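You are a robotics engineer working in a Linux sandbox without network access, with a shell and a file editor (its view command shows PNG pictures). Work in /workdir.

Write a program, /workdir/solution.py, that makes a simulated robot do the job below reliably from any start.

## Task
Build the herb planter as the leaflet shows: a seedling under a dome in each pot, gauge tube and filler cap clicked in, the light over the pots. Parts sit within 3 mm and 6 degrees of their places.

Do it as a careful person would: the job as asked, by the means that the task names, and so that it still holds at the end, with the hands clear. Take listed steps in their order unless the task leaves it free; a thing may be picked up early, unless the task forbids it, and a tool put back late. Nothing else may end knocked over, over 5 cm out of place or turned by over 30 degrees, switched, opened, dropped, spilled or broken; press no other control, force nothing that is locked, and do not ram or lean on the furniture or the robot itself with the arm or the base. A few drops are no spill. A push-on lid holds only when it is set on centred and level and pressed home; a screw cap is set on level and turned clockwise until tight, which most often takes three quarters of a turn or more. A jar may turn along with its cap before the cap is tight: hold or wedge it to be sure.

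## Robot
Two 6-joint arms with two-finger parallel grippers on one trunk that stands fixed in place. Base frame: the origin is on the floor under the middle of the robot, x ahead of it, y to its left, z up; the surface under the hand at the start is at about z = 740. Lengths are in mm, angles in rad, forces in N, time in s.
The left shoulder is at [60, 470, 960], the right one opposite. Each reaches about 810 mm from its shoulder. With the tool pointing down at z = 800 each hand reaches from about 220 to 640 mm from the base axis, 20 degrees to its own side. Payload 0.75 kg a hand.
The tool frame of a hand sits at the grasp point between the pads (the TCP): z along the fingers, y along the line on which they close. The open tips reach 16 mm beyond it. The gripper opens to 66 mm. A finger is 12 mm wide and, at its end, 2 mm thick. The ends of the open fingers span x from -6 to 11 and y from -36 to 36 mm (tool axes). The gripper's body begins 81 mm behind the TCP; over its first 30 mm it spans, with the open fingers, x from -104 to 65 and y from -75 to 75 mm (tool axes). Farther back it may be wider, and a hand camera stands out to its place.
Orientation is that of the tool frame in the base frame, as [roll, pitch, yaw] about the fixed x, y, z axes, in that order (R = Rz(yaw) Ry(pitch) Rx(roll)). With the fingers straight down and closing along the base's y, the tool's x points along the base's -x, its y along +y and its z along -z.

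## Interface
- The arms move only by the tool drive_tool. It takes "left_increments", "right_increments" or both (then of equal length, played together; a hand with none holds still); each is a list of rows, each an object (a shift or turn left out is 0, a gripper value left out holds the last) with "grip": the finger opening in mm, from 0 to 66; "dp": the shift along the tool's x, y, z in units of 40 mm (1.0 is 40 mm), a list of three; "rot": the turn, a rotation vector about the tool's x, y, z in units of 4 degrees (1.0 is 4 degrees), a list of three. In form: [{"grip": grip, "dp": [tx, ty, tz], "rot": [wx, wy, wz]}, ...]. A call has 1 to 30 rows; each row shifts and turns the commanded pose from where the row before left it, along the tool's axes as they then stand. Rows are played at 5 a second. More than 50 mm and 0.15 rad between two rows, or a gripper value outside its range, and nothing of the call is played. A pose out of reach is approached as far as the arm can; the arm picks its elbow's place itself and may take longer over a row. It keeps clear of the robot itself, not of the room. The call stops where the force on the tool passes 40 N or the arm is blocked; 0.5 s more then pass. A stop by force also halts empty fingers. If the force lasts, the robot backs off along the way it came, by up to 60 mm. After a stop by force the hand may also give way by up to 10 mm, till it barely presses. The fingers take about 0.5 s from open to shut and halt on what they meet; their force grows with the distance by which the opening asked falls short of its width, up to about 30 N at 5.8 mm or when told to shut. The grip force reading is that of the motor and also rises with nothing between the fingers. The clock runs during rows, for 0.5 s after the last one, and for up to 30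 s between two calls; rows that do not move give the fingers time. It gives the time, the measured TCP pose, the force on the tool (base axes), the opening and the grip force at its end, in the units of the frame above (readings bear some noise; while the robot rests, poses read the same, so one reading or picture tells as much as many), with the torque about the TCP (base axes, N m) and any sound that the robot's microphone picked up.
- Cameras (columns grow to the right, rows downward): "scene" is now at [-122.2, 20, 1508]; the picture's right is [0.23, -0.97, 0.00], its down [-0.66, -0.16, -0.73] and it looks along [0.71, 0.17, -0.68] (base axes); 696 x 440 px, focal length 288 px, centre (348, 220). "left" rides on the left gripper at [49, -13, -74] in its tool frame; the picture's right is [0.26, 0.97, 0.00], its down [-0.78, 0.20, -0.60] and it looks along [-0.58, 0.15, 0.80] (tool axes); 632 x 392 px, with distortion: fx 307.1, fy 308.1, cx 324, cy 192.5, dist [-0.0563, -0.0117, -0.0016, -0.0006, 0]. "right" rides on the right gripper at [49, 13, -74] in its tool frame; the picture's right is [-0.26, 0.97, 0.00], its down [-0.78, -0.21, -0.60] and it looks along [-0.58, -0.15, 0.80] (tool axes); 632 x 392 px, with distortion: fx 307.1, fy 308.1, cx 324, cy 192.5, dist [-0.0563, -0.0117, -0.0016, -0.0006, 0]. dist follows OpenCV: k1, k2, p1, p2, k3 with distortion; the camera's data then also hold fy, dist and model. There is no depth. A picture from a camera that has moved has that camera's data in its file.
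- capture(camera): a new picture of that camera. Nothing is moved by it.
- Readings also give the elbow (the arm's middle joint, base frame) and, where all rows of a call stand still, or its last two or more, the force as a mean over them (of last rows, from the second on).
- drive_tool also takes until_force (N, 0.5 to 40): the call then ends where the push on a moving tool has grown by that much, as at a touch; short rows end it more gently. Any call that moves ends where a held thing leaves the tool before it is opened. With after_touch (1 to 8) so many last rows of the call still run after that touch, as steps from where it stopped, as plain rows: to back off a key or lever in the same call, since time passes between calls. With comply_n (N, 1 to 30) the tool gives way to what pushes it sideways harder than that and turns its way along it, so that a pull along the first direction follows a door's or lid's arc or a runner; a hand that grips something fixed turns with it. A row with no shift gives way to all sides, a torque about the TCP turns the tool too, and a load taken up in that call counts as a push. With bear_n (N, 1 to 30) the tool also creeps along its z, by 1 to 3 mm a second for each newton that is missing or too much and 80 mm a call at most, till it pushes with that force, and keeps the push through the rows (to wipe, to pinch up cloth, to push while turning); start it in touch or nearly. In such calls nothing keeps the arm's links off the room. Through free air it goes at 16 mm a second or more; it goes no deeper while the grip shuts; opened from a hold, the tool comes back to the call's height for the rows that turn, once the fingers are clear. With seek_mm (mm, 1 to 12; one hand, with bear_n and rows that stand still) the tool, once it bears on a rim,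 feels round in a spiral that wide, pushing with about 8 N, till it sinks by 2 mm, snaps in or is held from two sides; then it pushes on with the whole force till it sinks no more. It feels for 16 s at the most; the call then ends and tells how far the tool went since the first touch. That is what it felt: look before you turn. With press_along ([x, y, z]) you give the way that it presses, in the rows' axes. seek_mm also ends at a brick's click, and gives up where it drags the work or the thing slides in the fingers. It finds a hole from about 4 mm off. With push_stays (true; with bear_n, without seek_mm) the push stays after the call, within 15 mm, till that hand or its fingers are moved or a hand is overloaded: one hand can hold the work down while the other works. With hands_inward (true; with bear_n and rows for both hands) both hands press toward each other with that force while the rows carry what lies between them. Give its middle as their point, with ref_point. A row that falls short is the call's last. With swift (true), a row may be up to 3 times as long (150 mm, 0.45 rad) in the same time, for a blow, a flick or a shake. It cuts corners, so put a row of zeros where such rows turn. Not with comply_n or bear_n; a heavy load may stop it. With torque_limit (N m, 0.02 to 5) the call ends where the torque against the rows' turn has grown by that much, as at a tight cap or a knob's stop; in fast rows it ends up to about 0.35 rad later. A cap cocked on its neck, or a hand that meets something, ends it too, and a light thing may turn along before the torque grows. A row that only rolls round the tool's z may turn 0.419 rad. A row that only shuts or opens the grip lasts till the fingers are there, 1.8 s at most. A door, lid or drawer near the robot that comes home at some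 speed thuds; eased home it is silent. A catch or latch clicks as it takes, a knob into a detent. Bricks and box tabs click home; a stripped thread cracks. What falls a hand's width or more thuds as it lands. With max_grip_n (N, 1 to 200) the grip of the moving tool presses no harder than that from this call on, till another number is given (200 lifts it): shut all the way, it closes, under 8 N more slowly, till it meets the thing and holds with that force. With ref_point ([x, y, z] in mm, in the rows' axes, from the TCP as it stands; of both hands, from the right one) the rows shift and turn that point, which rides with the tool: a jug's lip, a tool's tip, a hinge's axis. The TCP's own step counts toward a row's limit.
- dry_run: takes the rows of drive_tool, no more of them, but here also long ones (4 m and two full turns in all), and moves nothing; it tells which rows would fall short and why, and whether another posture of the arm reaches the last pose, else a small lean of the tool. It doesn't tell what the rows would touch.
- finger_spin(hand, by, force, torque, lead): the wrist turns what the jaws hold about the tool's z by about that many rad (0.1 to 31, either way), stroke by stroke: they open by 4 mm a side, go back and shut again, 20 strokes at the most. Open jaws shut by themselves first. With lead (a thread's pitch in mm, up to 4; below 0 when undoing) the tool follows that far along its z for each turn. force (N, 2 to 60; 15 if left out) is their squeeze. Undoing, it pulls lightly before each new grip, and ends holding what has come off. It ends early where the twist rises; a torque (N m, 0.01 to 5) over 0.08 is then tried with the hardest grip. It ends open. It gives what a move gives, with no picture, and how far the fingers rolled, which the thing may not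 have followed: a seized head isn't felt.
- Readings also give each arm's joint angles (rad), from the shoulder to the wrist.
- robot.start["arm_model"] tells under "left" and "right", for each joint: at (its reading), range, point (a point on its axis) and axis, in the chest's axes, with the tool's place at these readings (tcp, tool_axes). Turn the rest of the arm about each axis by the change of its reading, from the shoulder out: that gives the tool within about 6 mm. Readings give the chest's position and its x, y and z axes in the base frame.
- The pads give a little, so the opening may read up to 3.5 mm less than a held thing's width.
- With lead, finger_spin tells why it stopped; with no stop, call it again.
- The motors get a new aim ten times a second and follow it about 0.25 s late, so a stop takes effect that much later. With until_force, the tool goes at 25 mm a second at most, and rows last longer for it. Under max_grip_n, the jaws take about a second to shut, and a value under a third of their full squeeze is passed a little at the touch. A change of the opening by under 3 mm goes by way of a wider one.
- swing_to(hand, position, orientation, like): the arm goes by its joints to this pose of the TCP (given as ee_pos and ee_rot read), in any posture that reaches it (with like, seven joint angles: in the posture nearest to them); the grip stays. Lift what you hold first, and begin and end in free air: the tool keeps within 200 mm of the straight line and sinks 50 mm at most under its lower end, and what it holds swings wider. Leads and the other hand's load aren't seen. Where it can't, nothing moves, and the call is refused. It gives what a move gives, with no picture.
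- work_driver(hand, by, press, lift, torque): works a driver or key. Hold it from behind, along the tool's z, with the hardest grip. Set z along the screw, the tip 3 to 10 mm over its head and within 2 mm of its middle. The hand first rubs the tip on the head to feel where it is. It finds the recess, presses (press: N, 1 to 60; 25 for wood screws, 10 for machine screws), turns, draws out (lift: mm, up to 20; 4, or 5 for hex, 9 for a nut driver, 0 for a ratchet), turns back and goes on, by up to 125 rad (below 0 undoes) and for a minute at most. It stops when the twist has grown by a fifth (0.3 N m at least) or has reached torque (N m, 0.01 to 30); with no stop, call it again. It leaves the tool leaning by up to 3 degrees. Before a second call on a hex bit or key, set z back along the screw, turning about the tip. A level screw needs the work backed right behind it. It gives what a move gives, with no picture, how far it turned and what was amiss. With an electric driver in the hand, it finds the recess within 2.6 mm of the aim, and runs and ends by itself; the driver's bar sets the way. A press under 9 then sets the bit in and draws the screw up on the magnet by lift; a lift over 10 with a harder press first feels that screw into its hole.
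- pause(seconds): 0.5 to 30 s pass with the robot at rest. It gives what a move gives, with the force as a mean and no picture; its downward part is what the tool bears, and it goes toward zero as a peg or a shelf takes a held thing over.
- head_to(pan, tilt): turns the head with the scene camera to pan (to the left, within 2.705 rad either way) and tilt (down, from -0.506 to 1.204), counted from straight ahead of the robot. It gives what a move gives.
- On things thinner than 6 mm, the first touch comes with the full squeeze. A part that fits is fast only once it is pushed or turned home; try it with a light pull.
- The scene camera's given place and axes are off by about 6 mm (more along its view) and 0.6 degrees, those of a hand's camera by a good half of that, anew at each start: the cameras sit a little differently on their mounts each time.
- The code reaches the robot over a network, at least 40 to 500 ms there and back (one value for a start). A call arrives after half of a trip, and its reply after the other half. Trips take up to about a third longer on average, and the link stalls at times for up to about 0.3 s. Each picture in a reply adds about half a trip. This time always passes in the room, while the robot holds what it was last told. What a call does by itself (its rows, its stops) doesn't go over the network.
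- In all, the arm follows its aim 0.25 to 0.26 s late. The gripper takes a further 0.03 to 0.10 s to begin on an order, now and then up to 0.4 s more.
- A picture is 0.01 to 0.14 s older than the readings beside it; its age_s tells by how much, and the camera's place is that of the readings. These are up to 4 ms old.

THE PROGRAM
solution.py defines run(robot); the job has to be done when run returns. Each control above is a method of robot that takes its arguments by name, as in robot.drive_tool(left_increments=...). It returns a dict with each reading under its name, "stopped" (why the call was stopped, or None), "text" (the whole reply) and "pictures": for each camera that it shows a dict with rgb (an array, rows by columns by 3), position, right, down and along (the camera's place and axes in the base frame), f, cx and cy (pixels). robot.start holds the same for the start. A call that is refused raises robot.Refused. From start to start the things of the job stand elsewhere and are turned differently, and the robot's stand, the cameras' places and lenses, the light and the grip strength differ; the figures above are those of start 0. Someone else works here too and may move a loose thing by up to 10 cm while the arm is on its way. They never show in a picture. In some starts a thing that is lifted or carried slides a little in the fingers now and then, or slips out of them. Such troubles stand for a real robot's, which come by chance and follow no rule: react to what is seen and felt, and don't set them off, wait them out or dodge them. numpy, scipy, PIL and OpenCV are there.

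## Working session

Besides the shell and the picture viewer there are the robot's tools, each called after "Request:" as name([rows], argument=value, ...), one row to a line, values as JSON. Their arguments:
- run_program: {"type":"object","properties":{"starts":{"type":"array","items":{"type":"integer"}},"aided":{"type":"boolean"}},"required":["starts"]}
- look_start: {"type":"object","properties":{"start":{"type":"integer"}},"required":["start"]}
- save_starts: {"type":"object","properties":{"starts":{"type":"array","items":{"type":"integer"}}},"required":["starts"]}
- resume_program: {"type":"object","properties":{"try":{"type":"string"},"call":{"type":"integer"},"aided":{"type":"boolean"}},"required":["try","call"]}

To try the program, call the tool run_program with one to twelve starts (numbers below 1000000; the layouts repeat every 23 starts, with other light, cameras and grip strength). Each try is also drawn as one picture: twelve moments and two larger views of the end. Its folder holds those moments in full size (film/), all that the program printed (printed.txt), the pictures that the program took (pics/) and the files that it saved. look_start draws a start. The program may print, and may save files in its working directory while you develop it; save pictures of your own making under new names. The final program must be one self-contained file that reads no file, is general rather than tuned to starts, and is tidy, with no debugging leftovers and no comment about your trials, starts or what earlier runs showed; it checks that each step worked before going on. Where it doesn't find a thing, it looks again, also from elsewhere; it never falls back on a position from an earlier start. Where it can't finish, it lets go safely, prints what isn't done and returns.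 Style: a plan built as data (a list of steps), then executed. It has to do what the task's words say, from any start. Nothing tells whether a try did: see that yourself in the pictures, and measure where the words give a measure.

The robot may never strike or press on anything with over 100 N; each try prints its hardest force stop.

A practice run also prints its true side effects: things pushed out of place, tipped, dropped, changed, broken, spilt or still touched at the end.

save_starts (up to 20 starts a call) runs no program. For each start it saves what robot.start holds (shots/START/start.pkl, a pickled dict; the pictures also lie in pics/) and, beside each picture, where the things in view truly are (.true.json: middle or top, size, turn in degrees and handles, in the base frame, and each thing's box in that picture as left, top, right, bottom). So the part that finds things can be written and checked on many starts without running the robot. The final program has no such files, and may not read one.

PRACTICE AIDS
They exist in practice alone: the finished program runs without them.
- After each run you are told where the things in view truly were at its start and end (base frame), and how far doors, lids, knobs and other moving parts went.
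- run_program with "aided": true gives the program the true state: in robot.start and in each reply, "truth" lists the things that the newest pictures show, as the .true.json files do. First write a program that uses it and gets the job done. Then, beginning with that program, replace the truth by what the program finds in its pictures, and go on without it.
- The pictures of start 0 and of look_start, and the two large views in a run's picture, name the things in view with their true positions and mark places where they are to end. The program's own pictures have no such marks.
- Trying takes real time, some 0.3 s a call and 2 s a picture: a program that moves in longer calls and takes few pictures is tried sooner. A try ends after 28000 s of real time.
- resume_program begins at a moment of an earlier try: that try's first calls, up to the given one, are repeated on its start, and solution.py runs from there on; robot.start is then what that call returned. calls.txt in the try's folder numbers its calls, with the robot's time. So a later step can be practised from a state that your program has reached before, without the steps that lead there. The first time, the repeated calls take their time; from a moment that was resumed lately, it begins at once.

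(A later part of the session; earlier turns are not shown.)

```bash
cd /workdir/dev; cat src/00_head.py src/10_geometry.py src/70_arm.py src/75_plan.py
```

```text
"""Builds the herb planter of the leaflet with two arms.

The robot surveys the table, calibrates its arms on what it sees, and then works through PLAN.
Every part is a small solid model that is fitted to the edges in the hand cameras' pictures: before
it is gripped, while it is held, and after it is set down. Lengths are in mm and angles in rad.
"""
import contextlib
import copy
import functools
import itertools
import math
import re
from collections import namedtuple

import cv2
import numpy as np
from scipy import ndimage
from scipy.spatial.transform import Rotation

cv2.setNumThreads(1)

DEG = math.pi / 180
TABLE = 740.0
UP = np.array([0.0, 0.0, 1.0])


class Trouble(Exception):
    """Something did not go as planned, so the step has to be taken up anew."""
# ---------------------------------------------------------------- geometry

def turn(vector):
    return cv2.Rodrigues(np.asarray(vector, float))[0]


def turn_of(rotation):
    return Rotation.from_matrix(rotation[:3, :3]).as_rotvec()


def frame(position=(0, 0, 0), rotation=None):
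    pose = np.eye(4)
    pose[:3, 3] = position
    if rotation is not None:
        pose[:3, :3] = rotation
    return pose


def turned(x=0.0, y=0.0, z=0.0):
    return frame(rotation=turn((x, y, z)))


def upright(x, y, z, yaw=0.0):
    return frame((x, y, z), turn((0, 0, yaw)))


def raised(pose, height):
    return frame((0, 0, height)) @ pose


def invert(pose):
    return frame(-pose[:3, 3] @ pose[:3, :3], pose[:3, :3].T)


def carry(pose, points):
    return np.asarray(points) @ pose[:3, :3].T + pose[:3, 3]


def motion(step):
    """The pose for a small step: a rotation vector and a shift."""
    return frame(step[3:6], turn(step[:3]))


def motions(steps):
    poses = np.tile(np.eye(4), (len(steps), 1, 1))
    poses[:, :3, :3] = Rotation.from_rotvec(steps[:, :3]).as_matrix()
    poses[:, :3, 3] = steps[:, 3:6]
    return poses


def step_of(pose):
    return np.r_[turn_of(pose), pose[:3, 3]]


def adjoint(pose):
    """Takes a small step from the pose's axes to the base axes."""
    rotation, result = pose[:3, :3], np.zeros((6, 6))
    result[:3, :3] = result[3:, 3:] = rotation
    result[3:, :3] = np.cross(pose[:3, 3], rotation.T).T
    return result


def yaw_of(pose):
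    return math.atan2(pose[1, 0], pose[0, 0])


def tilt_of(pose):
    return math.acos(np.clip(pose[2, 2], -1, 1))


def wrapped(angle, period=2 * math.pi):
    return (angle + period / 2) % period - period / 2


def length(vector):
    return float(np.linalg.norm(vector))


def lattice(*axes):
    return np.stack(np.meshgrid(*axes, indexing="ij"), -1).reshape(-1, len(axes)).astype(float)
# ---------------------------------------------------------------- an arm

OPEN = 66.0
SPAN = 590.0
STIFFNESS = 1000 * np.array([43, 265, 227, 10.4, 37, 10.4])
FRICTION = 3.5
PLAY = np.array([8, 32, 14, 11, 13, 11]) / 1000


def wrist_of(poses):
    return poses[..., :3, 3] - HAND * poses[..., :3, 2]


def between(start, end, share):
    return start @ motion(share * step_of(invert(start) @ end))


class Arm:
    """One arm. Its poses are true ones; the readings and the command follow from the calibration.

    load is the thing in its fingers, hold that thing's pose in the tool's axes, and width the gap on it.
    """

    def __init__(self, robot, side):
        self.robot, self.side, self.width, self.clicked = robot, side, 0.0, False
        self.load = self.hold = self.gripped = self.route = self.view = None
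        self.take(robot.start)
        self.command = self.reading
        self.calibration = Calibration(side, invert(self.reading) @ View(robot.start["pictures"][side]).given)

    def take(self, reply):
        attitude = Rotation.from_euler("xyz", reply[f"{self.side}_ee_rot"]).as_matrix()
        self.reading = frame(reply[f"{self.side}_ee_pos"], attitude)
        self.gap, self.push = reply[f"{self.side}_finger_gap"], reply[f"{self.side}_contact_force"][2]
        if self.load:
            self.load.pose = self.pose @ self.hold

    @property
    def pose(self):
        return self.calibration.true_pose(self.reading)

    @property
    def emptied(self):
        return bool(self.load) and self.gap < self.width / 2

    def miss(self, pose):
        """How far the foot of the load, or else the TCP, is from where it would be at a true pose of the tool."""
        return ((self.pose - pose) @ (self.hold if self.load else np.eye(4)))[:3, 3]

    def look(self):
        self.view = View(self.robot.capture(camera=self.side)["pictures"][self.side], self.calibration, self.gap)
        return self.view

    def drive(self, commands, grip=None, rest=1, **options):
        """Plays one row for each commanded pose, and then some that stand still."""
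        rows, last = [], self.command
        for command in list(commands) + [commands[-1] if len(commands) else last] * rest:
            step, last = step_of(invert(last) @ command), command
            rows.append({"dp": (step[3:] / 40).tolist(), "rot": (step[:3] / (4 * DEG)).tolist()})
        if grip is not None:
            rows[0]["grip"] = float(np.clip(grip, 0, OPEN))
        reply = self.robot.drive_tool(**{f"{self.side}_increments": rows}, **options)
        self.take(reply)
        self.command = self.reading if reply["stopped"] or "out of reach" in reply["text"] else last
        for sound in re.findall("snap|pop", reply["text"]):
            self.clicked = sound == "snap"
        if self.emptied:
            raise Trouble(f"the {self.load.shape.name} slipped out")
        if reply["stopped"]:
            raise Trouble(f"the {self.side} hand stopped: {reply['stopped']}")

    def ease(self, command, pace, **options):
        """Takes the command straight to a pose close by, in rows of about pace mm."""
        step = step_of(invert(self.command) @ command)
        count = int(np.clip(max(length(step[3:]), 200 * length(step[:3])) / pace + 2, 2, 26))
        self.drive([self.command @ motion(step * (k + 1) / count) for k in range(count)], **options)

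    def aim_for(self, pose):
        """The joint angles to command for a true pose close by, if each joint goes on lagging as it does now."""
        command, reading, wanted = inverse(self.side, np.array([self.command, self.reading, self.calibration.reading_for(pose)]))
        return command + wrapped(wanted - reading)

    def nudge(self, pose, height):
        """Goes to a height over a true pose close by. Every joint arrives as in a descent, with its play taken up."""
        start, aim = inverse(self.side, self.command), self.aim_for(raised(pose, height))
        falling = np.subtract(*inverse(self.side, np.array([raised(pose, -1), pose])))
        back = aim - PLAY * np.where(falling > -1e-4, 1, -1)
        count = 2 + int(min(np.abs(wrapped(back - start)).max() / 0.025, 20))
        joints = [*np.linspace(start, start + wrapped(back - start), count + 1)[1:], *(back + share * (aim - back) for share in (0.5, 0.8, 1))]
        self.drive([forward(self.side, own)[0] for own in joints])

    def hangs(self, pose, height, tolerance):
        return length((self.miss(pose) - height * UP) * (1, 1, 0.3)) < tolerance

    def settle(self, pose, height, tolerance):
        """Nudges the tool till it hangs straight over a true pose."""
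        miss = 0 * UP
        for gain in (1.0, 0.9, 0.7, 0.6, 0.5, 0.6, 0.5):
            self.nudge(frame((1 - gain) * miss) @ pose, height)
            miss = self.miss(pose) - height * UP
            if self.push > 8 and miss[2] > 2:
                raise Trouble(f"something is in the way of the {self.side} hand")
            if self.hangs(pose, height, tolerance):
                break

    def lower(self, pose, height, tolerance=math.inf):
        """Goes straight down to a height over a true pose, stopping at anything that it meets."""
        start = self.miss(pose)[2]
        for stage in np.linspace(start, height, 2 + int(abs(start - height) / 22))[1:]:
            self.ease(forward(self.side, self.aim_for(raised(pose, stage)))[0], 4, until_force=7)
            log("lowered", self.miss(raised(pose, stage)))
        if not self.hangs(pose, height, tolerance):
            self.settle(pose, height, tolerance)

    def within_reach(self, pose):
        out = wrist_of(pose) - SHOULDER[self.side]
        return frame(-out * max(0, 1 - SPAN / length(out))) @ pose

    def way(self, poses):
        """Poses close together along a way through the given ones, which goes by the joints in between."""
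        joints = [inverse(self.side, pose) for pose in poses]
        result = []
        for start, end, first, last in zip(poses, poses[1:], joints, joints[1:]):
            count = 2 + int(max(np.abs(last - first).max() / 0.04, length(end[:3, 3] - start[:3, 3]) / 12))
            for share in np.arange(1, count + 1) / count:
                if np.abs(last - first)[[0, 3, 5]].max() < 0.3:
                    result.append(between(start, end, share))
                else:
                    pose = forward(self.side, first + share * (last - first))[0]
                    result.append(self.within_reach(raised(pose, start[2, 3] + share * (end - start)[2, 3] - pose[2, 3])))
        return result

    def follow(self, poses, grip=None, pace=None):
        """Goes through the true poses, easing in and out; pace is the longest row in mm."""
        pace = pace or (30 if self.load else 42)
        commands = [self.command] + self.way([self.command] + [self.calibration.reading_for(pose) for pose in poses])
        steps = np.array([step_of(invert(a) @ b) for a, b in zip(commands, commands[1:])])
        marks = np.r_[0, np.cumsum(np.maximum(np.linalg.norm(steps[:, 3:], axis=1), 320 * np.linalg.norm(steps[:, :3], axis=1)))] / pace
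        calls = 1 + int(marks[-1] / 25)
        count = 3 + int(marks[-1] / calls + 0.999)
        speeds = np.minimum(np.minimum(np.arange(1, count + 1), np.arange(count, 0, -1)), 3.0)
        for call in range(calls):
            places = np.interp((call + np.cumsum(speeds) / speeds.sum()) * marks[-1] / calls, marks, np.arange(len(marks)))
            indices = np.minimum(places.astype(int), len(steps) - 1)
            self.drive([commands[i] @ motion((place - i) * steps[i]) for i, place in zip(indices, places)], grip)

    def bent(self, force):
        """The change of the command by which the soft joints push the tool straight down with a force."""
        joints = inverse(self.side, self.reading)
        pose, axes = forward(self.side, joints)
        torques = axes.T @ np.r_[np.cross(pose[:3, 3], UP), UP] * -force
        return forward(self.side, joints + torques / STIFFNESS)[0] @ invert(pose)

    def rise(self, height):
        """Goes straight up after a descent, first taking up the joints' friction."""
        start = self.bent(-2 * FRICTION) @ self.command
        shares = np.linspace(0, 1, 3 + int(height / 7))[1:]
        self.drive([between(self.command, start, 0.5), start] + [self.within_reach(raised(start, share * height)) for share in shares])

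    def touch(self, depth, force=3.0):
        """Creeps down till the load bears on something, and gives the command at which it just rests there."""
        start, height = self.command, self.reading[2, 3]
        down = (forward(self.side, self.aim_for(raised(self.pose, -depth)))[0] - start)[:3, 3] / depth
        for _ in range(4):
            before = self.reading[2, 3]
            rows = min(30, 7 + int((depth - height + before) / 1.8))
            self.drive([], rest=rows, bear_n=force, press_along=(down @ start[:3, :3]).tolist())
            if height - self.reading[2, 3] > depth - 8 or before - self.reading[2, 3] < 7:
                break
        rest = frame(down * (height - self.reading[2, 3])) @ start
        self.command = raised(rest, -force - 2)
        return rest

    def press(self, rest, force):
        """Presses straight down from the command at which the load rests, and gives the one at which it then does."""
        height = self.reading[2, 3]
        self.ease(self.bent(force) @ rest, 3, rest=3)
        return raised(rest, min(0, self.reading[2, 3] - height))

    def grip(self, gap, **options):
        self.drive([], gap, rest=3, **options)

    def reset(self):
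        """Gives the arm an absolute aim in free air, so that its command is known again."""
        aim = self.within_reach(raised(self.reading, 15))
        orientation = Rotation.from_matrix(aim[:3, :3]).as_euler("xyz").tolist()
        self.take(self.robot.swing_to(hand=self.side, position=aim[:3, 3].tolist(), orientation=orientation))
        self.command = aim
# ---------------------------------------------------------------- the plan

# A step sets one part on the part of an earlier step; seat is its pose in that part's frame. The other lengths are
# heights over the seat: at clear it is free of everything, at entry it meets a narrow rim, and where there is no such
# rim it is let go at drop and centres itself. A part that clicks is pressed till the click is heard.
Step = namedtuple("Step", "name shape on seat clear entry drop clicks", defaults=(0, 0, False))

PLAN = [
    Step("deck", DECK, "trough", upright(0, 0, 52), clear=11, entry=8),
    Step("float", FLOAT, "deck", upright(*GAUGE, -47), clear=68, entry=67),
    Step("filler cap", CAP, "deck", upright(*FILLER, 12.1), clear=9, entry=8, clicks=True),
    Step("gauge tube", TUBE, "deck", upright(*GAUGE, 12.5), clear=30, entry=7.6, clicks=True),
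    *(Step(f"pot {n}", POT, "deck", upright(*at, -29), clear=44, drop=5) for n, at in enumerate(HOLES, 1)),
    *(Step(f"seedling {n}", SEEDLING, f"pot {n}", upright(0, 0, 3), clear=51, drop=10) for n in range(1, 5)),
    *(Step(f"dome {n}", DOME, f"pot {n}", upright(0, 0, 45), clear=30, entry=8) for n in range(1, 5)),
    Step("post", POST, "deck", upright(*SOCKET, PLATE), clear=25, entry=24.5),
    Step("lamp", LAMP, "post", upright(0, 0, 107), clear=24, entry=23),
]
```

```bash
cd /workdir/dev; cat src/60_world.py src/25_parts.py
```

```text
# ---------------------------------------------------------------- the things on the table

SEEN, SURE = 0.55, 0.7
FLOORS = {TRAY: 4.0, TROUGH: 4.3, DECK: PLATE}


def resting(thing, shift):
    """How far a thing at rest may be from a guess at its pose."""
    height, tilt = (3.0, 2.0) if thing.shape in (DECK, LAMP, LEAFLET) or tilt_of(thing.pose) > 0.1 else (0.3, 0.1)
    return spread_of(shift, height, tilt, shift / thing.shape.radius / DEG)


class World:
    """The things whose poses are known, those that were lost, those built in by name, and the table's outline."""

    def __init__(self):
        self.things, self.lost, self.built, self.corners = [], [], {}, None

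    def all(self, *shapes):
        return [thing for thing in self.things if thing.shape in shapes]

    def first(self, shape):
        return next(iter(self.all(shape)), None)

    def loose(self, *shapes):
        return [thing for thing in self.all(*shapes) if thing not in self.built.values()]

    @property
    def base(self):
        """The part by which the planter is best seen."""
        return self.built.get("deck") or self.built["trough"]

    def without(self, thing):
        return [other for other in self.things if other is not thing]

    def lose(self, thing):
        """Notes that a thing has to be looked for. The planter stays an obstacle meanwhile."""
        self.lost.append(thing)
        if thing not in self.built.values():
            self.things = self.without(thing)

    def move(self, thing, pose):
        """Gives a thing a new pose. What is built moves as one."""
        change = motion(step_of(pose @ invert(thing.pose)))
        for other in self.built.values() if thing in self.built.values() else [thing]:
            other.pose = change @ other.pose

    def refit(self, views, thing, shift, least=15):
        """Fits a resting thing's place and turn to pictures, if they show at least so much of its edges."""
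        before = thing.pose
        turning = 0.01 if thing.shape.round and tilt_of(before) < 0.2 else shift / thing.shape.radius / DEG
        fit = best_fit(thing, views, self.things, spread_of(shift, 1.0, 0.15, turning))
        fit.step[[0, 1, 5] if fit.rating > SEEN and fit.seen > least else slice(None)] = 0
        fit.update()
        after, thing.pose = thing.pose, before
        self.move(thing, after)
        return fit

    def find_table(self, view):
        xs, ys = np.arange(100, 1000, 4), np.arange(-1000, 1000, 4)
        spots = lattice(xs, ys, [TABLE])
        blue = ndimage.binary_opening(view.look_up("blue", view.project(spots)).reshape(len(xs), len(ys)) > 160, iterations=2)
        labels = ndimage.label(ndimage.binary_dilation(blue, iterations=3))[0] * blue
        top = spots[labels.ravel() == np.bincount(labels[blue]).argmax(), :2]
        self.corners = cv2.boxPoints(cv2.minAreaRect(top.astype(np.float32))).astype(float)

    def inland(self, points):
        """How far the points lie inside the table's edge."""
        sides = np.roll(self.corners, -1, 0) - self.corners
        normals = sides[:, ::-1] * (-1, 1) / np.linalg.norm(sides, axis=1)[:, None]
        return (points[..., :2] @ normals.T - (self.corners * normals).sum(1)).min(-1)

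    def ground(self, spots):
        """The spots, each at the height of the table or of the highest floor that covers it."""
        spots = np.c_[spots[:, :2], np.full(len(spots), TABLE)]
        for thing in self.all(*FLOORS):
            inside = (np.abs(carry(invert(thing.pose), spots)[:, :2]) < thing.shape.high[:2]).all(1)
            spots[inside, 2] = np.maximum(spots[inside, 2], thing.pose[2, 3] + FLOORS[thing.shape])
        return spots

    def spots(self, grain, margin=0.0, near=None, reach=math.inf):
        """A grid of spots on the table, perhaps only those within reach of a point."""
        spots = lattice(*(np.arange(low, high, grain) for low, high in zip(self.corners.min(0), self.corners.max(0))))
        spots = spots[self.inland(spots) > margin]
        return self.ground(spots if near is None else spots[np.linalg.norm(spots - near[:2], axis=1) < reach])

    def overlaps(self, thing):
        inner = carry(thing.pose, thing.shape.middle + 0.75 * (thing.shape.skin - thing.shape.middle))
        return any(other.distance(inner).min() < 0 or length(other.middle - thing.middle) < 25 for other in self.things
                   if other is not thing and (other.shape is TRAY) == (thing.shape is TRAY))

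    def search(self, shape, views, count=1, fallen=False, near=None, reach=math.inf):
        """Adds up to count more things of one shape that the views show; fallen ones may lie anyhow, also on the planter."""
        spots = self.spots(shape.grain, 0.6 * (shape.high - shape.middle)[:2].min(), near, reach)
        floors = () if shape is TRAY else FLOORS if fallen else (TRAY,)
        solid = [thing for thing in self.things if thing.shape not in floors]
        for thing in solid if shape.grain < 5 else ():
            spots = spots[thing.distance(spots + 10 * UP) > 5]
        areas = {view: view.unexplained(solid) for view in views}
        rated, found, step = [], [], 0.7 * shape.grain
        for stance in shape.stances[:None if fallen else 1] if len(spots) else ():
            for pose in scan(shape, stance, views, areas, spots, count + 7):
                thing = Thing(shape, pose)
                fit = Fit(thing, resting(thing, 2 * shape.grain))
                snap(fit, views, np.array([0, 0, step / shape.radius, step, step, 0]), areas)
                if not self.overlaps(fit.thing):
                    adjust(views, [fit], self.things, (4, 3, 2))
                    templates = [Template(view, fit.thing, areas[view]) for view in views]
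                    rated.append((fit.rating + likeness(templates, np.eye(4)[None], 1.0)[0], fit))
        for _, fit in sorted(rated, key=lambda pair: -pair[0]):
            if fit.rating > SURE and len(found) < count and not self.overlaps(fit.thing):
                found.append(fit.thing)
                self.things.append(fit.thing)

    def refine(self, views, reaches, shift=3.0):
        """Fits the cameras and all things to each other."""
        fits = [Fit(thing, resting(thing, shift)) for thing in self.things]
        adjust(views, fits, self.things, reaches, calibrate=True)
        return fits

    def turn_trough(self, views):
        """Settles at which end of the trough the float's well stands."""
        trough = self.first(TROUGH)
        poses, edges = (trough.pose, trough.pose @ turned(z=math.pi)), []
        for trough.pose in poses:
            outlines = [Outline(view, trough, self.things).near((*GAUGE, 42), 20) for view in views]
            edges.append(sum(outline.measure(2).support()[0] for outline in outlines if len(outline.points)))
        trough.pose = poses[int(np.argmax(edges))]

    def survey(self, overview, views):
        """Finds everything from the head's picture and the hands' pictures, calibrating the arms on the way."""
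        self.find_table(overview)
        for shape in (TROUGH, LEAFLET, DECK, LAMP):
            self.search(shape, [overview])
        if not self.all(TROUGH):
            raise Trouble("the trough is not to be seen")
        shifts = []
        for calibration in dict.fromkeys(view.calibration for view in views):
            own = [view for view in views if view.calibration is calibration]
            find_mount(own)
            shifts.append(align(own, self.things))
        move = frame((*np.mean(shifts, 0), 0))
        for thing in self.things:
            thing.pose = move @ thing.pose
        views = [overview, *views]
        overview.given = move @ overview.given
        overview.update()
        self.refine(views, (14, 10, 7, 5), 15.0)
        self.turn_trough(views)
        self.refine(views, (5, 4, 3), 10.0)
        self.find_table(overview)
        for group in ((TRAY,), (POT, SEEDLING), (CAP, FLOAT, POST, DOME, TUBE)):
            for shape in group:
                self.search(shape, views, STOCK[shape])
            fits = self.refine(views, (4, 3, 2))
        self.things = [fit.thing for fit in fits if fit.rating > SURE or fit.thing.shape is TROUGH]
        if self.missing():
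            self.complete(views)
            self.refine(views, (4, 3, 2))
        self.built["trough"] = self.first(TROUGH)
        self.lost = [Thing(shape, self.base.pose) for shape in self.missing() if shape not in (TRAY, LEAFLET)]

    def missing(self):
        return [shape for shape, count in STOCK.items() if len(self.all(shape)) < count]

    def complete(self, views, near=None, reach=math.inf):
        """Looks for what is missing, also lying down or upside down."""
        for shape in self.missing():
            self.search(shape, views, STOCK[shape] - len(self.all(shape)), True, near, reach)

    def find_seated(self, views):
        """Counts a lost part as built in if it has fallen into its seat."""
        for step in PLAN:
            if step.name not in self.built and step.on in self.built and step.shape in self.missing() and not step.clicks:
                thing = Thing(step.shape, self.built[step.on].pose @ step.seat)
                rating, sits = self.fit_seated(views, step, thing)
                if rating > SURE and sits:
                    self.things.append(thing)
                    self.built[step.name] = thing

    def fit_seated(self, views, step, thing, looseness=1.0):
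        """Fits a part near its seat. Gives the rating, and whether the part sits there for all that the pictures show."""
        seat = thing.pose = min(self.built[step.on].pose @ step.seat @ turns_of(step.shape), key=lambda pose: length(pose - thing.pose))
        fit = best_fit(thing, views, self.things, looseness * spread_of(2, 2.5, 3, 2))
        off = invert(seat) @ thing.pose
        sits = fit.seen < 20 or (fit.rating > SEEN and length(off[:3, 3]) < 3.5 and tilt_of(off) < 6.5 * DEG)
        if sits:
            thing.pose = seat
        return fit.rating, sits

    def find_planter(self, views):
        """Finds the planter again after it was moved, and tells whether the views show it."""
        base, rated = self.base, []
        before, areas = base.pose, {view: view.layer("open") for view in views}
        spots = self.spots(base.shape.grain / 2, near=base.middle, reach=140) * (1, 1, 0) + before[2, 3] * UP
        for pose in [before] + scan(base.shape, np.eye(4), views, areas, spots, 4):
            self.move(base, upright(*pose[:3, 3], yaw_of(before) + wrapped(yaw_of(pose) - yaw_of(before), math.pi)))
            rated.append((self.refit(views, base, 12.0).rating, base.pose))
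        rating, pose = max(rated, key=lambda pair: pair[0])
        self.move(base, pose if rating > SEEN else before)
        return rating > SEEN

    def review(self, views, near=None, reach=math.inf):
        """Drops the loose things that the views do not show where they were, and looks for all that is lost."""
        if self.base in self.lost and self.find_planter(views):
            self.lost = [thing for thing in self.lost if thing is not self.base]
        self.find_seated(views)
        fits = [Fit(thing, resting(thing, 3.0)) for thing in self.loose(*STOCK) if thing.shape not in (TRAY, LEAFLET)]
        adjust(views, fits, self.things, (4, 3, 2))
        for fit in fits:
            if fit.seen < 30 or fit.rating < SURE:
                fit.thing.pose = fit.guess
            if fit.seen > 30 and fit.rating < SEEN:
                self.lose(fit.thing)
        self.complete(views, near, reach)
        self.lost = [thing for thing in self.lost if thing is self.base or thing.shape in self.missing()]
# ---------------------------------------------------------------- the parts

HOLES = [(x, -22.0) for x in (-108.0, -36.0, 36.0, 108.0)]
GAUGE, FILLER, SOCKET = (112.0, 38.0), (-112.0, 38.0), (0.0, 40.0)
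PLATE = 14.0

TROUGH = Shape(
    "trough",
    [block(0, 60, 149.9, 63.9, 8), block(4.3, 60, 147.1, 61.1, 5.2, hole=True),
     disc(4.3, 42.5, 12.3, at=GAUGE), disc(4.3, 42.5, 9.4, at=GAUGE, hole=True)],
    [("green", np.r_[border(8, 140, 54), border(54, 145, 59)])], sharp=0.8, grain=18)
DECK = Shape(
    "deck",
    [block(9.5, PLATE, 150, 64, 9), *(disc(9.5, PLATE, 21.25, at=at, hole=True) for at in HOLES),
     disc(PLATE, 20.1, 12.8, at=GAUGE), disc(9.5, 20.1, 9.4, at=GAUGE, hole=True),
     disc(PLATE, 20.1, 16.3, at=FILLER), disc(9.5, 20.1, 12.85, at=FILLER, hole=True),
     block(PLATE, 38.5, 12.7, 12.7, at=SOCKET), block(PLATE, 38.5, 8.35, 8.35, at=SOCKET, hole=True)],
    [("white", np.r_[lattice(np.linspace(-140, 140, 9), (-54, 10), [PLATE]), lattice((-70, -40, 40, 70), (36, 54), [PLATE])]),
     ("not white", np.vstack([circle(PLATE - 2, 9, 3, at) for at in HOLES]))], grain=13)
POT = Shape(
    "pot",
    [disc(0, 42.7, 15.2, 20.9), disc(42.7, 53, 24.7), disc(2, 46, 13.5, 18.8, hole=True), disc(46, 53, 21.85, hole=True)],
    [("dark", np.r_[circle(8, 12), circle(30, 15), circle(48, 20)])], sharp=0.68, grain=4)
SEEDLING = Shape(
    "seedling", [disc(0, 56.3, 13.4, 16.2)],
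    [("dark", np.r_[circle(6, 9), circle(25, 11)]), ("green", circle(67, 4))], grain=4, hidden=[disc(64, 71, 9)])
DOME = Shape(
    "dome", [disc(0, 30.1, 20.8, 21.4), disc(30.1, 42.7, 21.4, 9.65)], [("pale", circle(20, 12))], clear=True)
TUBE = Shape(
    "gauge tube", [disc(0, 7.6, 8.9), disc(7.6, 10.1, 11.95), disc(10.1, 59.2, 8.5)],
    [("pale", np.r_[circle(9, 8, 4), circle(57, 3, 3)])], sharp=0.72,
    lines=[(z + side, 8.55) for z in (28.6, 40.6, 52.6) for side in (-0.5, 0.5)])
CAP = Shape("filler cap", [disc(0, 8, 12.2), disc(8, 18.3, 17.2)], [("orange", np.r_[circle(15, 13), circle(15, 4, 3)])])
FLOAT = Shape(
    "float", [disc(0, 23.3, 8.65), disc(23.3, 88.3, 2.75)],
    [("red", lattice([0], [0], np.linspace(44, 84, 6))), ("pale", circle(10, 4, 4))])
POST = Shape("post", [block(0, 130, 8, 8)], [("pale", lattice([0], [0], np.linspace(10, 125, 8)))], grain=4, period=90)
LAMP = Shape(
    "lamp",
    [block(0, 26.5, 12.8, 12.8), block(3, 13.1, 8.9, 17.3, at=(0, -30)), block(0, 13, 109.8, 14.75, at=(0, -62))],
    [("white", np.r_[lattice(np.linspace(-100, 100, 9), [-62], [13]), lattice([0], (-40, -26), [13]), circle(26, 6, 4)]),
     ("not white", lattice((-90, -50, 50, 90), (-90, -32), [0]))], grain=10)
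TRAY = Shape(
    "tray", [block(0, 11.8, 161.8, 128.5, 12.4), block(4, 11.8, 159.8, 126.5, 10.4, hole=True)],
    [("not blue", border(8, 148, 115)), ("blue", border(0, 176, 143))], sharp=0.62, grain=18, period=180)
LEAFLET = Shape(
    "leaflet", [block(0, 301, 0.4, 210.8)],
    [("not blue", lattice([0], np.linspace(-195, 195, 7), (15, 60))), ("not dark", lattice([0], np.linspace(0, -195, 6), [280])),
     ("blue", np.r_[lattice([0], (-230, 230), (15, 50, 90)), lattice([-20], np.linspace(-195, 195, 6), [-14])])],
    grain=14, period=70, hidden=[block(0, 296, 25, 205, at=(25, 0))])
LEAFLET.stances = [raised(turned(y=30 * DEG), 4.7)]
DECK.stances = TROUGH.stances = LAMP.stances = TRAY.stances = [np.eye(4)]
STOCK = {TROUGH: 1, LEAFLET: 1, DECK: 1, LAMP: 1, TRAY: 2, POT: 4, SEEDLING: 4, CAP: 1, FLOAT: 1, POST: 1, DOME: 4, TUBE: 1}
```

```bash
cd /workdir/dev; cat src/80_planning.py src/30_kinematics.py
```

```text
# ---------------------------------------------------------------- choosing grasps and ways

TIP, PAD = 15.0, 2.0
STAND = np.array([195.0, 845.0])


def hand_points(gap):
    """Points over a hand in the tool's axes, and how much room each of them needs."""
    sections = np.array([(-76, -21, 21, 6, 30), (-52, -26, 29, 6, 30), (-36, -18, 20, 4, 25), (-20, -12, 16, 2, 17),
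                         (0, -6, 12, 0, 8), (TIP, -5, 10, 0, 2)])
    parts = []
    for z in (TIP, 10, 4, -3, -11, -20, -28, -36, -44, -52, -64, -76):
        x0, x1, y0, y1 = (np.interp(z, sections[:, 0], column) for column in sections[:, 1:].T)
        parts += [lattice(np.linspace(x0, x1, 4), sign * (gap / 2 + np.array([y0, y1])), [z]) for sign in (1, -1)]
    boxes = (((-22, 22, 4), (-78, 78, 11), (-103, -77, 2)), ((38, 70, 3), (-30, 30, 4), (-102, -72, 2)),
             ((-112, -40, 5), (-24, 24, 4), (-141, -94, 3)), ((-35, 35, 3), (-35, 35, 3), (-235, -125, 4)))
    points = np.vstack(parts + [lattice(*(np.linspace(*axis) for axis in box)) for box in boxes])
    return points, np.interp(points[:, 2], (-70, -10, TIP), (6, 2, 0))


def room_for(points, things, floor=TABLE):
    """How far each point is from the table, from the robot's own stand and from the nearest of the things."""
    flat = points.reshape(-1, 3)
    room = np.minimum(flat[:, 2] - floor, (flat[:, ::2] - STAND).max(1))
    low, high = flat.min(0), flat.max(0)
    for thing in things:
        if length(thing.middle - np.clip(thing.middle, low, high)) < thing.shape.radius + 30:
            local = carry(invert(thing.pose), flat)
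            near = np.flatnonzero(((local > thing.shape.low - 30) & (local < thing.shape.high + 30)).all(1))
            room[near] = np.minimum(room[near], thing.shape.distance(local[near]))
    return room.reshape(points.shape[:-1])


def placed(poses, points):
    return points @ poses[:, :3, :3].transpose(0, 2, 1) + poses[:, None, :3, 3]


def excess(values, limit, unit):
    return (np.maximum(values - limit, 0) / unit) ** 2


def strain(arm, poses):
    """How awkward each tool pose is for the arm; infinite beyond its limits."""
    span = np.linalg.norm(wrist_of(poses) - SHOULDER[arm.side], axis=-1)
    joints = inverse(arm.side, poses) - arm.calibration.values[:6]
    lean, roll, bend = joints[..., 1], np.abs(joints[..., [3, 5]]).max(-1), joints[..., 4]
    cost = excess(span, 545, 35) + excess(lean, 1.1, 0.08) + excess(-bend, -0.6, 0.25) + excess(roll, 0.5, 2.5) + excess(-span, -260, 40)
    return np.where((span < SPAN) & (span > 170) & (lean < 1.21) & (bend > 0.17) & (bend < 2.05) & (roll < 2.95), cost, np.inf)


def crowding(poses, gap, things, rises=(0,)):
    """How tight it is for the hand at each pose and straight above it; infinite where it would touch."""
    points, needs = hand_points(gap)
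    points = placed(poses, points)
    room = np.min([(room_for(points + rise * UP, things) - needs).min(1) for rise in rises], 0)
    return np.where(room > 0, excess(-room, -6, 4), np.inf)


class Grip(namedtuple("Grip", "at width headings", defaults=((0,),))):
    """Where the pads take a part, how thick it is there, and which ways the hand may head in its frame."""

    def grasp(self, heading, tilt, bite):
        return tool_pose(self.at, heading * DEG, tilt * DEG) @ frame((-PAD, 0, bite - TIP))


GRIPS = {
    TROUGH: [Grip((0, side * 62.5, 44), 3, (0, 180)) for side in (1, -1)],
    DECK: [Grip((*SOCKET, 29), 25.4, (0, 180))],
    POT: [Grip((0, 0, 49.5), 49.4)],
    SEEDLING: [Grip((0, 0, 52), 32.4)],
    DOME: [Grip((0, 0, 24), 42.8)],
    TUBE: [Grip((0, 0, 45), 17)],
    CAP: [Grip((0, 0, 14.5), 34.4)],
    FLOAT: [Grip((0, 0, 81), 5.5)],
    POST: [Grip((0, 0, 95), 16)],
    LAMP: [Grip((0, 0, 14), 25.6, (-90, 90)), Grip((0, 0, 23), 25.6, (0, 180))],
}
TILTS = (-45, -20, -10, 0, 8, 16, 24, 32, 39, 45, 50, 53, 56, 59)
Route = namedtuple("Route", "cost thing arm grip grasp start end final", defaults=(False,))


def turns_of(shape, free=False):
    """The turns about its own axis that leave a part as it is; with free, any turns."""
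    step = 15 * DEG if free or shape.round else shape.period
    return np.array([turned(z=angle) for angle in np.arange(0, 2 * math.pi - 1e-6, step)])


def best_turns(arm, poses, grasps, gap, things, rise):
    """For each grasp, which of a part's like poses suits the arm best, and at what cost."""
    tools = poses[None] @ grasps[:, None]
    costs = np.maximum(strain(arm, tools), strain(arm, raised(tools, rise)))
    costs[np.abs(tools[..., 2, 1]) > 0.2] = np.inf
    possible = np.isfinite(costs)
    if possible.any():
        costs[possible] += crowding(tools[possible], gap, things, (0, 14, 32))
    return costs.min(1), poses[costs.argmin(1)]


def find_route(arms, others, thing, ends, rise=40.0):
    """The arm and grasp that best take a thing from where it is to one of the end poses, among the other things."""
    starts, routes = thing.pose @ turns_of(thing.shape), []
    for arm, grip in itertools.product(arms, GRIPS[thing.shape]):
        choices = lattice(grip.headings, TILTS, [7.0] if tilt_of(thing.pose) < 0.5 else [7.0, 2.0])
        grasps = np.array([grip.grasp(*choice) for choice in choices])
        costs, picks = best_turns(arm, starts, grasps, min(grip.width + 14, OPEN), others, 40.0)
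        costs += np.where(choices[:, 1] > 0, choices[:, 1] / 22, np.minimum(choices[:, 1] / -10, 3)) ** 2 + 2 * (choices[:, 2] < 7)
        able = np.isfinite(costs)
        if able.any():
            placing, places = best_turns(arm, ends, grasps[able], grip.width + 8, others, rise)
            routes += [Route(cost, thing, arm, grip, *rest) for cost, *rest in zip(costs[able] + placing, grasps[able], picks[able], places)]
    return cheapest(routes)


def cheapest(routes):
    return min((route for route in routes if route and route.cost < np.inf), key=lambda route: route.cost, default=None)


def find_outlook(arm, world, points, like, distances=(150, 190, 240), skip=()):
    """A tool pose, turned much like a given one, from which the hand's camera has a clear view of the points."""
    middle, heading = points.mean(0), math.atan2(-like[0, 1], like[1, 1])
    mount = arm.calibration.mount
    choices = lattice(np.arange(-180, 180, 20), (-10, 5, 20, 35), distances)
    poses = np.array([tool_pose(middle, heading + swing * DEG, tilt * DEG) @ frame(-carry(mount, np.array([0, -0.27, 0.96]) * distance))
                      for swing, tilt, distance in choices])
    costs = strain(arm, poses) + (choices[:, 0] / 60) ** 2 + (choices[:, 1] / 25) ** 2 + (choices[:, 2] - distances[0]) / 50
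    things, rated = world.without(arm.load), []
    for index in np.argsort(costs):
        if costs[index] >= min(rated, default=(np.inf,))[0]:
            break
        cost = costs[index] + crowding(raised(poses[index, None], -15), OPEN, things)[0]
        if cost < np.inf:
            eye = (poses[index] @ mount)[:3, 3]
            hidden = [thing.hides(points, eye) for thing in things if thing not in skip and length(thing.middle - middle) < thing.shape.radius + 150]
            rated.append((cost + 12 * np.any(hidden + [np.zeros(len(points))], 0).mean(), index))
    return poses[min(rated)[1]] if rated else None


def find_way(arm, world, goal, gap, descent=24):
    """Poses that lead the hand and its load up, over the things, and down to the goal."""
    start, points = arm.pose, hand_points(gap)[0][::2]
    if arm.load:
        points = np.vstack([points, carry(arm.hold, arm.load.shape.skin)])
    near = length(goal[:3, 3] - start[:3, 3]) < 130
    floor = TABLE + max((thing.shape.high[2] for thing in world.lost), default=0)
    for height in np.arange(min(start[2, 3], goal[2, 3]), 1150, 12):
        ends = [arm.within_reach(raised(pose, max(least, height - pose[2, 3]))) for pose, least in ((start, 0), (goal, descent))]
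        room = room_for(placed(np.array(ends[:1] + arm.way(ends)), points), world.without(arm.load), floor)
        if room.min() > (16 if near else 32):
            break
    return ends + [goal]


# ---------------------------------------------------------------- choosing places

RELAY = 3.0
SMALL = (POT, SEEDLING, DOME, TUBE, CAP, FLOAT)
FOOTPRINT = Shape("footprint", [TROUGH.prisms[0]], ())


def reach_cost(side, points):
    """The cost of the lean that an arm needs to work at each point."""
    distance = np.linalg.norm(points[..., :2] - SHOULDER[side][:2], axis=-1)
    return np.where(distance < 705, excess(distance, 530, 100) + excess(-distance, -260, 40), np.inf)


def nearest_side(point):
    return min(SHOULDER, key=lambda side: length(point - SHOULDER[side]))


def glide(start, end, count=9):
    """Poses from one on the table to another, shifted and turned evenly."""
    turning = wrapped(yaw_of(end) - yaw_of(start))
    return np.array([upright(*(start + share * (end - start))[:3, 3], yaw_of(start) + share * turning) for share in np.linspace(0, 1, count)])


def find_spots(world, thing, sides, kept=()):
    """Free spots where a part can stand within reach of the given arms, best first."""
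    spots, size = world.spots(15, 45), thing.shape.high[:2].max()
    solid = [Thing(FOOTPRINT, other.pose) if other.shape is TROUGH else other for other in world.without(thing) if other.shape is not TRAY]
    room = np.min([other.distance(spots + 10 * UP) for other in solid + list(kept)], 0) - size
    rims = np.min([np.abs(TRAY.prisms[1].distance(carry(invert(tray.pose), spots) + 1000 * UP)) for tray in world.all(TRAY)], 0, initial=np.inf)
    costs = sum(reach_cost(side, spots) for side in sides) + excess(-room, -50, 14) + np.linalg.norm(spots - thing.middle, axis=1) / 400
    costs[(room < 18) | (rims < size + 8)] = np.inf
    while costs.min() < np.inf:
        spot = spots[costs.argmin()]
        costs[np.linalg.norm(spots - spot, axis=1) < 50] = np.inf
        yield frame(spot)


def routes_aside(arms, world, thing, sides, kept=(), stances=(np.eye(4),)):
    """Routes that set a part down on free spots."""
    for spot, stance in itertools.product(itertools.islice(find_spots(world, thing, sides, kept), 7), stances):
        ends = spot @ turns_of(thing.shape, free=True) @ stance
        if stance[2, 2] < 0.5:
            ends = (ends[:, None] @ turns_of(thing.shape)).reshape(-1, 4, 4)
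        route = find_route(arms, world.without(thing), thing, ends)
        if route:
            yield route


def find_rest(arm, world):
    """A pose on the table in which the arm can leave its load as it holds it, or else the one it came from."""
    for spot in itertools.islice(find_spots(world, arm.load, [arm.side]), 7):
        ends = spot @ turns_of(arm.load.shape, free=True)
        cost, end = best_turns(arm, ends, invert(arm.hold)[None], arm.gap + 8, world.without(arm.load), 40.0)
        if cost[0] < np.inf:
            return end[0]
    return arm.route.start


def find_move(arms, world, parts, ends, rise):
    """The next move toward getting one of the parts to one of the end poses, by way of the table if that is easier."""
    best = cheapest(find_route(arms, world.without(part), part, ends, rise) for part in parts)
    best, detours = best and best._replace(final=True), []
    for part in parts if not best or best.cost > 2 * RELAY else ():
        for sides in dict.fromkeys((nearest_side(part.middle), side) for side in SHOULDER if reach_cost(side, ends[0, :3, 3]) < np.inf):
            for first in routes_aside(arms, world, part, sides):
                second = find_route(arms, world.without(part), Thing(part.shape, first.end), ends, rise)
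                best = cheapest([best, second and first._replace(cost=first.cost + RELAY + second.cost)])
                detours.append(first)
    for part in parts if not best else ():
        lying = [stance for stance in part.shape.stances if abs(stance[2, 2]) < 0.5] if part.pose[2, 2] < -0.5 else []
        detours += routes_aside(arms, world, part, [nearest_side(part.middle)], stances=lying)
    return best or cheapest(detours) or find_clearing(arms, world, parts)


def find_clearing(arms, world, parts):
    """A route that takes away what stands closest to one of the parts."""
    pairs = [(length(other.middle - part.middle), other) for part in parts for other in world.loose(*SMALL) if other not in parts]
    for distance, other in sorted(pairs, key=lambda pair: pair[0]):
        kept = [Thing(FOOTPRINT, part.pose @ turned(z=angle)) for part in parts for angle in (0, 90 * DEG)]
        route = distance < 140 and cheapest(routes_aside(arms, world, other, [nearest_side(other.middle)], kept))
        if route:
            return route
    return None


def seats_on(trough):
    seats = {"trough": trough}
    for step in PLAN:
        seats[step.name] = seats[step.on] @ step.seat
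    return seats


def find_sites(world):
    """For each turn of the trough, the pose where it suits the arms best, with the cost and the parts in its way."""
    trough = world.first(TROUGH)
    grid = lattice(np.arange(290, 600, 12), np.arange(-200, 200, 12), np.arange(0, 360, 15))
    poses = np.array([trough.pose] + [upright(x, y, TABLE, yaw * DEG) for x, y, yaw in grid])
    turning = wrapped(np.arctan2(poses[:, 1, 0], poses[:, 0, 0]) - yaw_of(trough.pose))
    costs, seats = RELAY * (np.arange(len(poses)) > 0) + turning**2, seats_on(poses)
    for step in PLAN:
        points = placed(seats[step.name], np.array([GRIPS[step.shape][0].at]))[:, 0]
        parts = np.array([thing.middle for thing in world.all(step.shape)] or [trough.middle])
        costs += np.min([reach_cost(side, points) + 1.5 * RELAY * (np.linalg.norm((parts - shoulder)[:, :2], axis=1) > 720).mean()
                         for side, shoulder in SHOULDER.items()], 0)
    small = world.all(*SMALL)
    fixed = [thing for thing in world.without(trough) if thing not in small]
    outline, sites = FOOTPRINT.prisms[0].ring(8, 8)[0][::2], {None: (costs[0], trough.pose, [])}
    least = min(15, room_for(carry(trough.pose, outline), fixed, -np.inf).min() - 1)
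    for index in np.argsort(costs[1:]) + 1:
        if costs[index] >= min(site[0] for site in sites.values()) + 8:
            break
        way, yaw = glide(trough.pose, poses[index]), grid[index - 1, 2]
        if costs[index] >= sites.get(yaw, (np.inf,))[0] or world.inland(carry(way[-1], outline)).min() < 15:
            continue
        if room_for(carry(way[-1], outline), fixed, -np.inf).min() > 15 and room_for(placed(way, outline), fixed, -np.inf).min() > least:
            in_way = [thing for thing in small
                      if FOOTPRINT.distance(placed(np.linalg.inv(way[1:]), thing.middle[None]) * (1, 1, 0) + 10 * UP).min() < thing.shape.radius * 0.6 + 14]
            if costs[index] + RELAY * len(in_way) < sites.get(yaw, (np.inf,))[0]:
                sites[yaw] = (costs[index] + RELAY * len(in_way), poses[index], in_way)
    return sorted(sites.values(), key=lambda site: site[0])


def find_siting_move(arms, world):
    """The next move toward having the trough where the arms can fill it, or None if it is there."""
    trough, rated = world.first(TROUGH), []
    for cost, pose, in_way in find_sites(world):
        others, seats = [thing for thing in world.without(trough) if thing not in in_way], seats_on(pose)
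        for step in (step for step in PLAN if step.shape not in SMALL):
            for part in world.all(step.shape):
                route = find_route(arms, [], part, seats[step.name] @ turns_of(step.shape))
                cost += route.cost if route else 20
        route = None
        if pose is not trough.pose:
            kept = [Thing(FOOTPRINT, own) for own in glide(trough.pose, pose)]
            aside = [next(routes_aside(arms, world, thing, [nearest_side(thing.middle)], kept), None) for thing in in_way]
            slide = find_route(arms, others, trough, pose[None], 10)
            if not slide or not all(aside):
                continue
            route, cost = cheapest(aside) or slide, cost + slide.cost
        rated.append((cost, route))
    return min(rated, key=lambda pair: pair[0])[1]
# ---------------------------------------------------------------- kinematics

SHOULDER = {"left": np.array([60.0, 470.0, 960.0]), "right": np.array([60.0, -470.0, 960.0])}
SENSE = {"left": -1, "right": 1}
UPPER_ARM, FOREARM, HAND = np.array([60.0, 0.0, 300.0]), 300.0, 199.8
DOWN = frame(rotation=np.diag([-1.0, 1.0, -1.0]))


def tool_pose(position, heading, tilt=0.0):
    """The fingers point down, leaning by tilt toward the heading; the camera rides at the rear."""
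    return upright(*position, heading) @ turned(y=-tilt) @ DOWN


def forward(side, joints):
    """The tool's pose, and each joint's axis as a unit step in the base frame."""
    links = (SHOULDER[side], 0 * UP, UPPER_ARM, FOREARM * UP, 0 * UP, 0 * UP)
    roll, pitch = SENSE[side] * UP, np.array([0.0, 1.0, 0.0])
    pose, axes = np.eye(4), []
    for link, axis, angle in zip(links, (roll, pitch, pitch, roll, pitch, roll), joints):
        pose = pose @ frame(link, turn(axis * angle))
        way = pose[:3, :3] @ axis
        axes.append(np.r_[way, np.cross(pose[:3, 3], way)])
    return pose @ frame(HAND * UP), np.array(axes).T


def inverse(side, poses):
    """Joint angles (elbow up, wrist bent down) for one pose or an array of them."""
    wrist = poses[..., :3, 3] - HAND * poses[..., :3, 2] - SHOULDER[side]
    span, upper = np.linalg.norm(wrist, axis=-1), length(UPPER_ARM)
    waist = np.arctan2(wrist[..., 1], wrist[..., 0])
    lean = np.arctan2(np.hypot(wrist[..., 0], wrist[..., 1]), wrist[..., 2])
    first = lean - np.arccos(np.clip((upper**2 + span**2 - FOREARM**2) / (2 * upper * span), -1, 1))
    second = lean + np.arccos(np.clip((FOREARM**2 + span**2 - upper**2) / (2 * FOREARM * span), -1, 1))
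    shoulder = first - math.atan2(UPPER_ARM[0], UPPER_ARM[2])
    cw, sw, cs, ss = np.cos(waist), np.sin(waist), np.cos(second), np.sin(second)
    forearm = np.stack([np.stack(row, -1) for row in ((cw * cs, sw * cs, -ss), (-sw, cw, 0 * cw), (cw * ss, sw * ss, cs))], -2)
    rest, sense = forearm @ poses[..., :3, :3], SENSE[side]
    return np.stack([sense * waist, shoulder, second - shoulder, sense * np.arctan2(rest[..., 1, 2], rest[..., 0, 2]),
                     np.arccos(np.clip(rest[..., 2, 2], -1, 1)), sense * np.arctan2(rest[..., 2, 1], -rest[..., 2, 0])], -1)


class Calibration:
    """How an arm truly differs from its readings: joint offsets, sag, and how it and its camera are mounted."""

    SPREAD = np.r_[np.array([1.2, 0.5, 0.5, 2.5, 2.5, 2.5, 0.3, 0.4, 0.2]) * DEG,
                   [0.35 * DEG] * 3, 5.0, 3.0, 2.0, [0.15 * DEG] * 3, [0.3] * 3]

    def __init__(self, side, given_mount):
        self.side, self.values, self.stand = side, np.zeros(len(self.SPREAD)), frame(SHOULDER[side])
        self.given_mount = self.seen_mount = given_mount

    @property
    def mount(self):
        return self.seen_mount @ motion(self.values[15:])

    def basis(self, reading):
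        """The joint angles at a read pose, and how the offsets and the sag add to each."""
        joints = inverse(self.side, reading)
        elbow = joints[1] + math.atan2(UPPER_ARM[0], UPPER_ARM[2])
        out = reading[:2, 2] @ (math.cos(joints[0]), SENSE[self.side] * math.sin(joints[0]))
        fore = math.sin(joints[1] + joints[2])
        basis = np.eye(6, 9)
        basis[1, 6] = math.sin(elbow) + 0.7 * fore + 0.2 * out - 1.3
        basis[2, 7] = fore + 0.3 * out - 0.9
        basis[4, 8] = out
        return joints, basis

    def true_pose(self, reading):
        joints, basis = self.basis(reading)
        bent = forward(self.side, joints + basis @ self.values[:9])[0] @ invert(forward(self.side, joints)[0])
        return self.stand @ motion(self.values[9:15]) @ invert(self.stand) @ bent @ reading

    def reading_for(self, pose):
        reading = pose
        for _ in range(4):
            reading = pose @ invert(self.true_pose(reading)) @ reading
        return reading

    def slopes(self, reading, camera):
        """How the camera's pose moves with each of the values."""
        joints, basis = self.basis(reading)
        return np.c_[forward(self.side, joints + basis @ self.values[:9])[1] @ basis, adjoint(self.stand), adjoint(camera)]
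```

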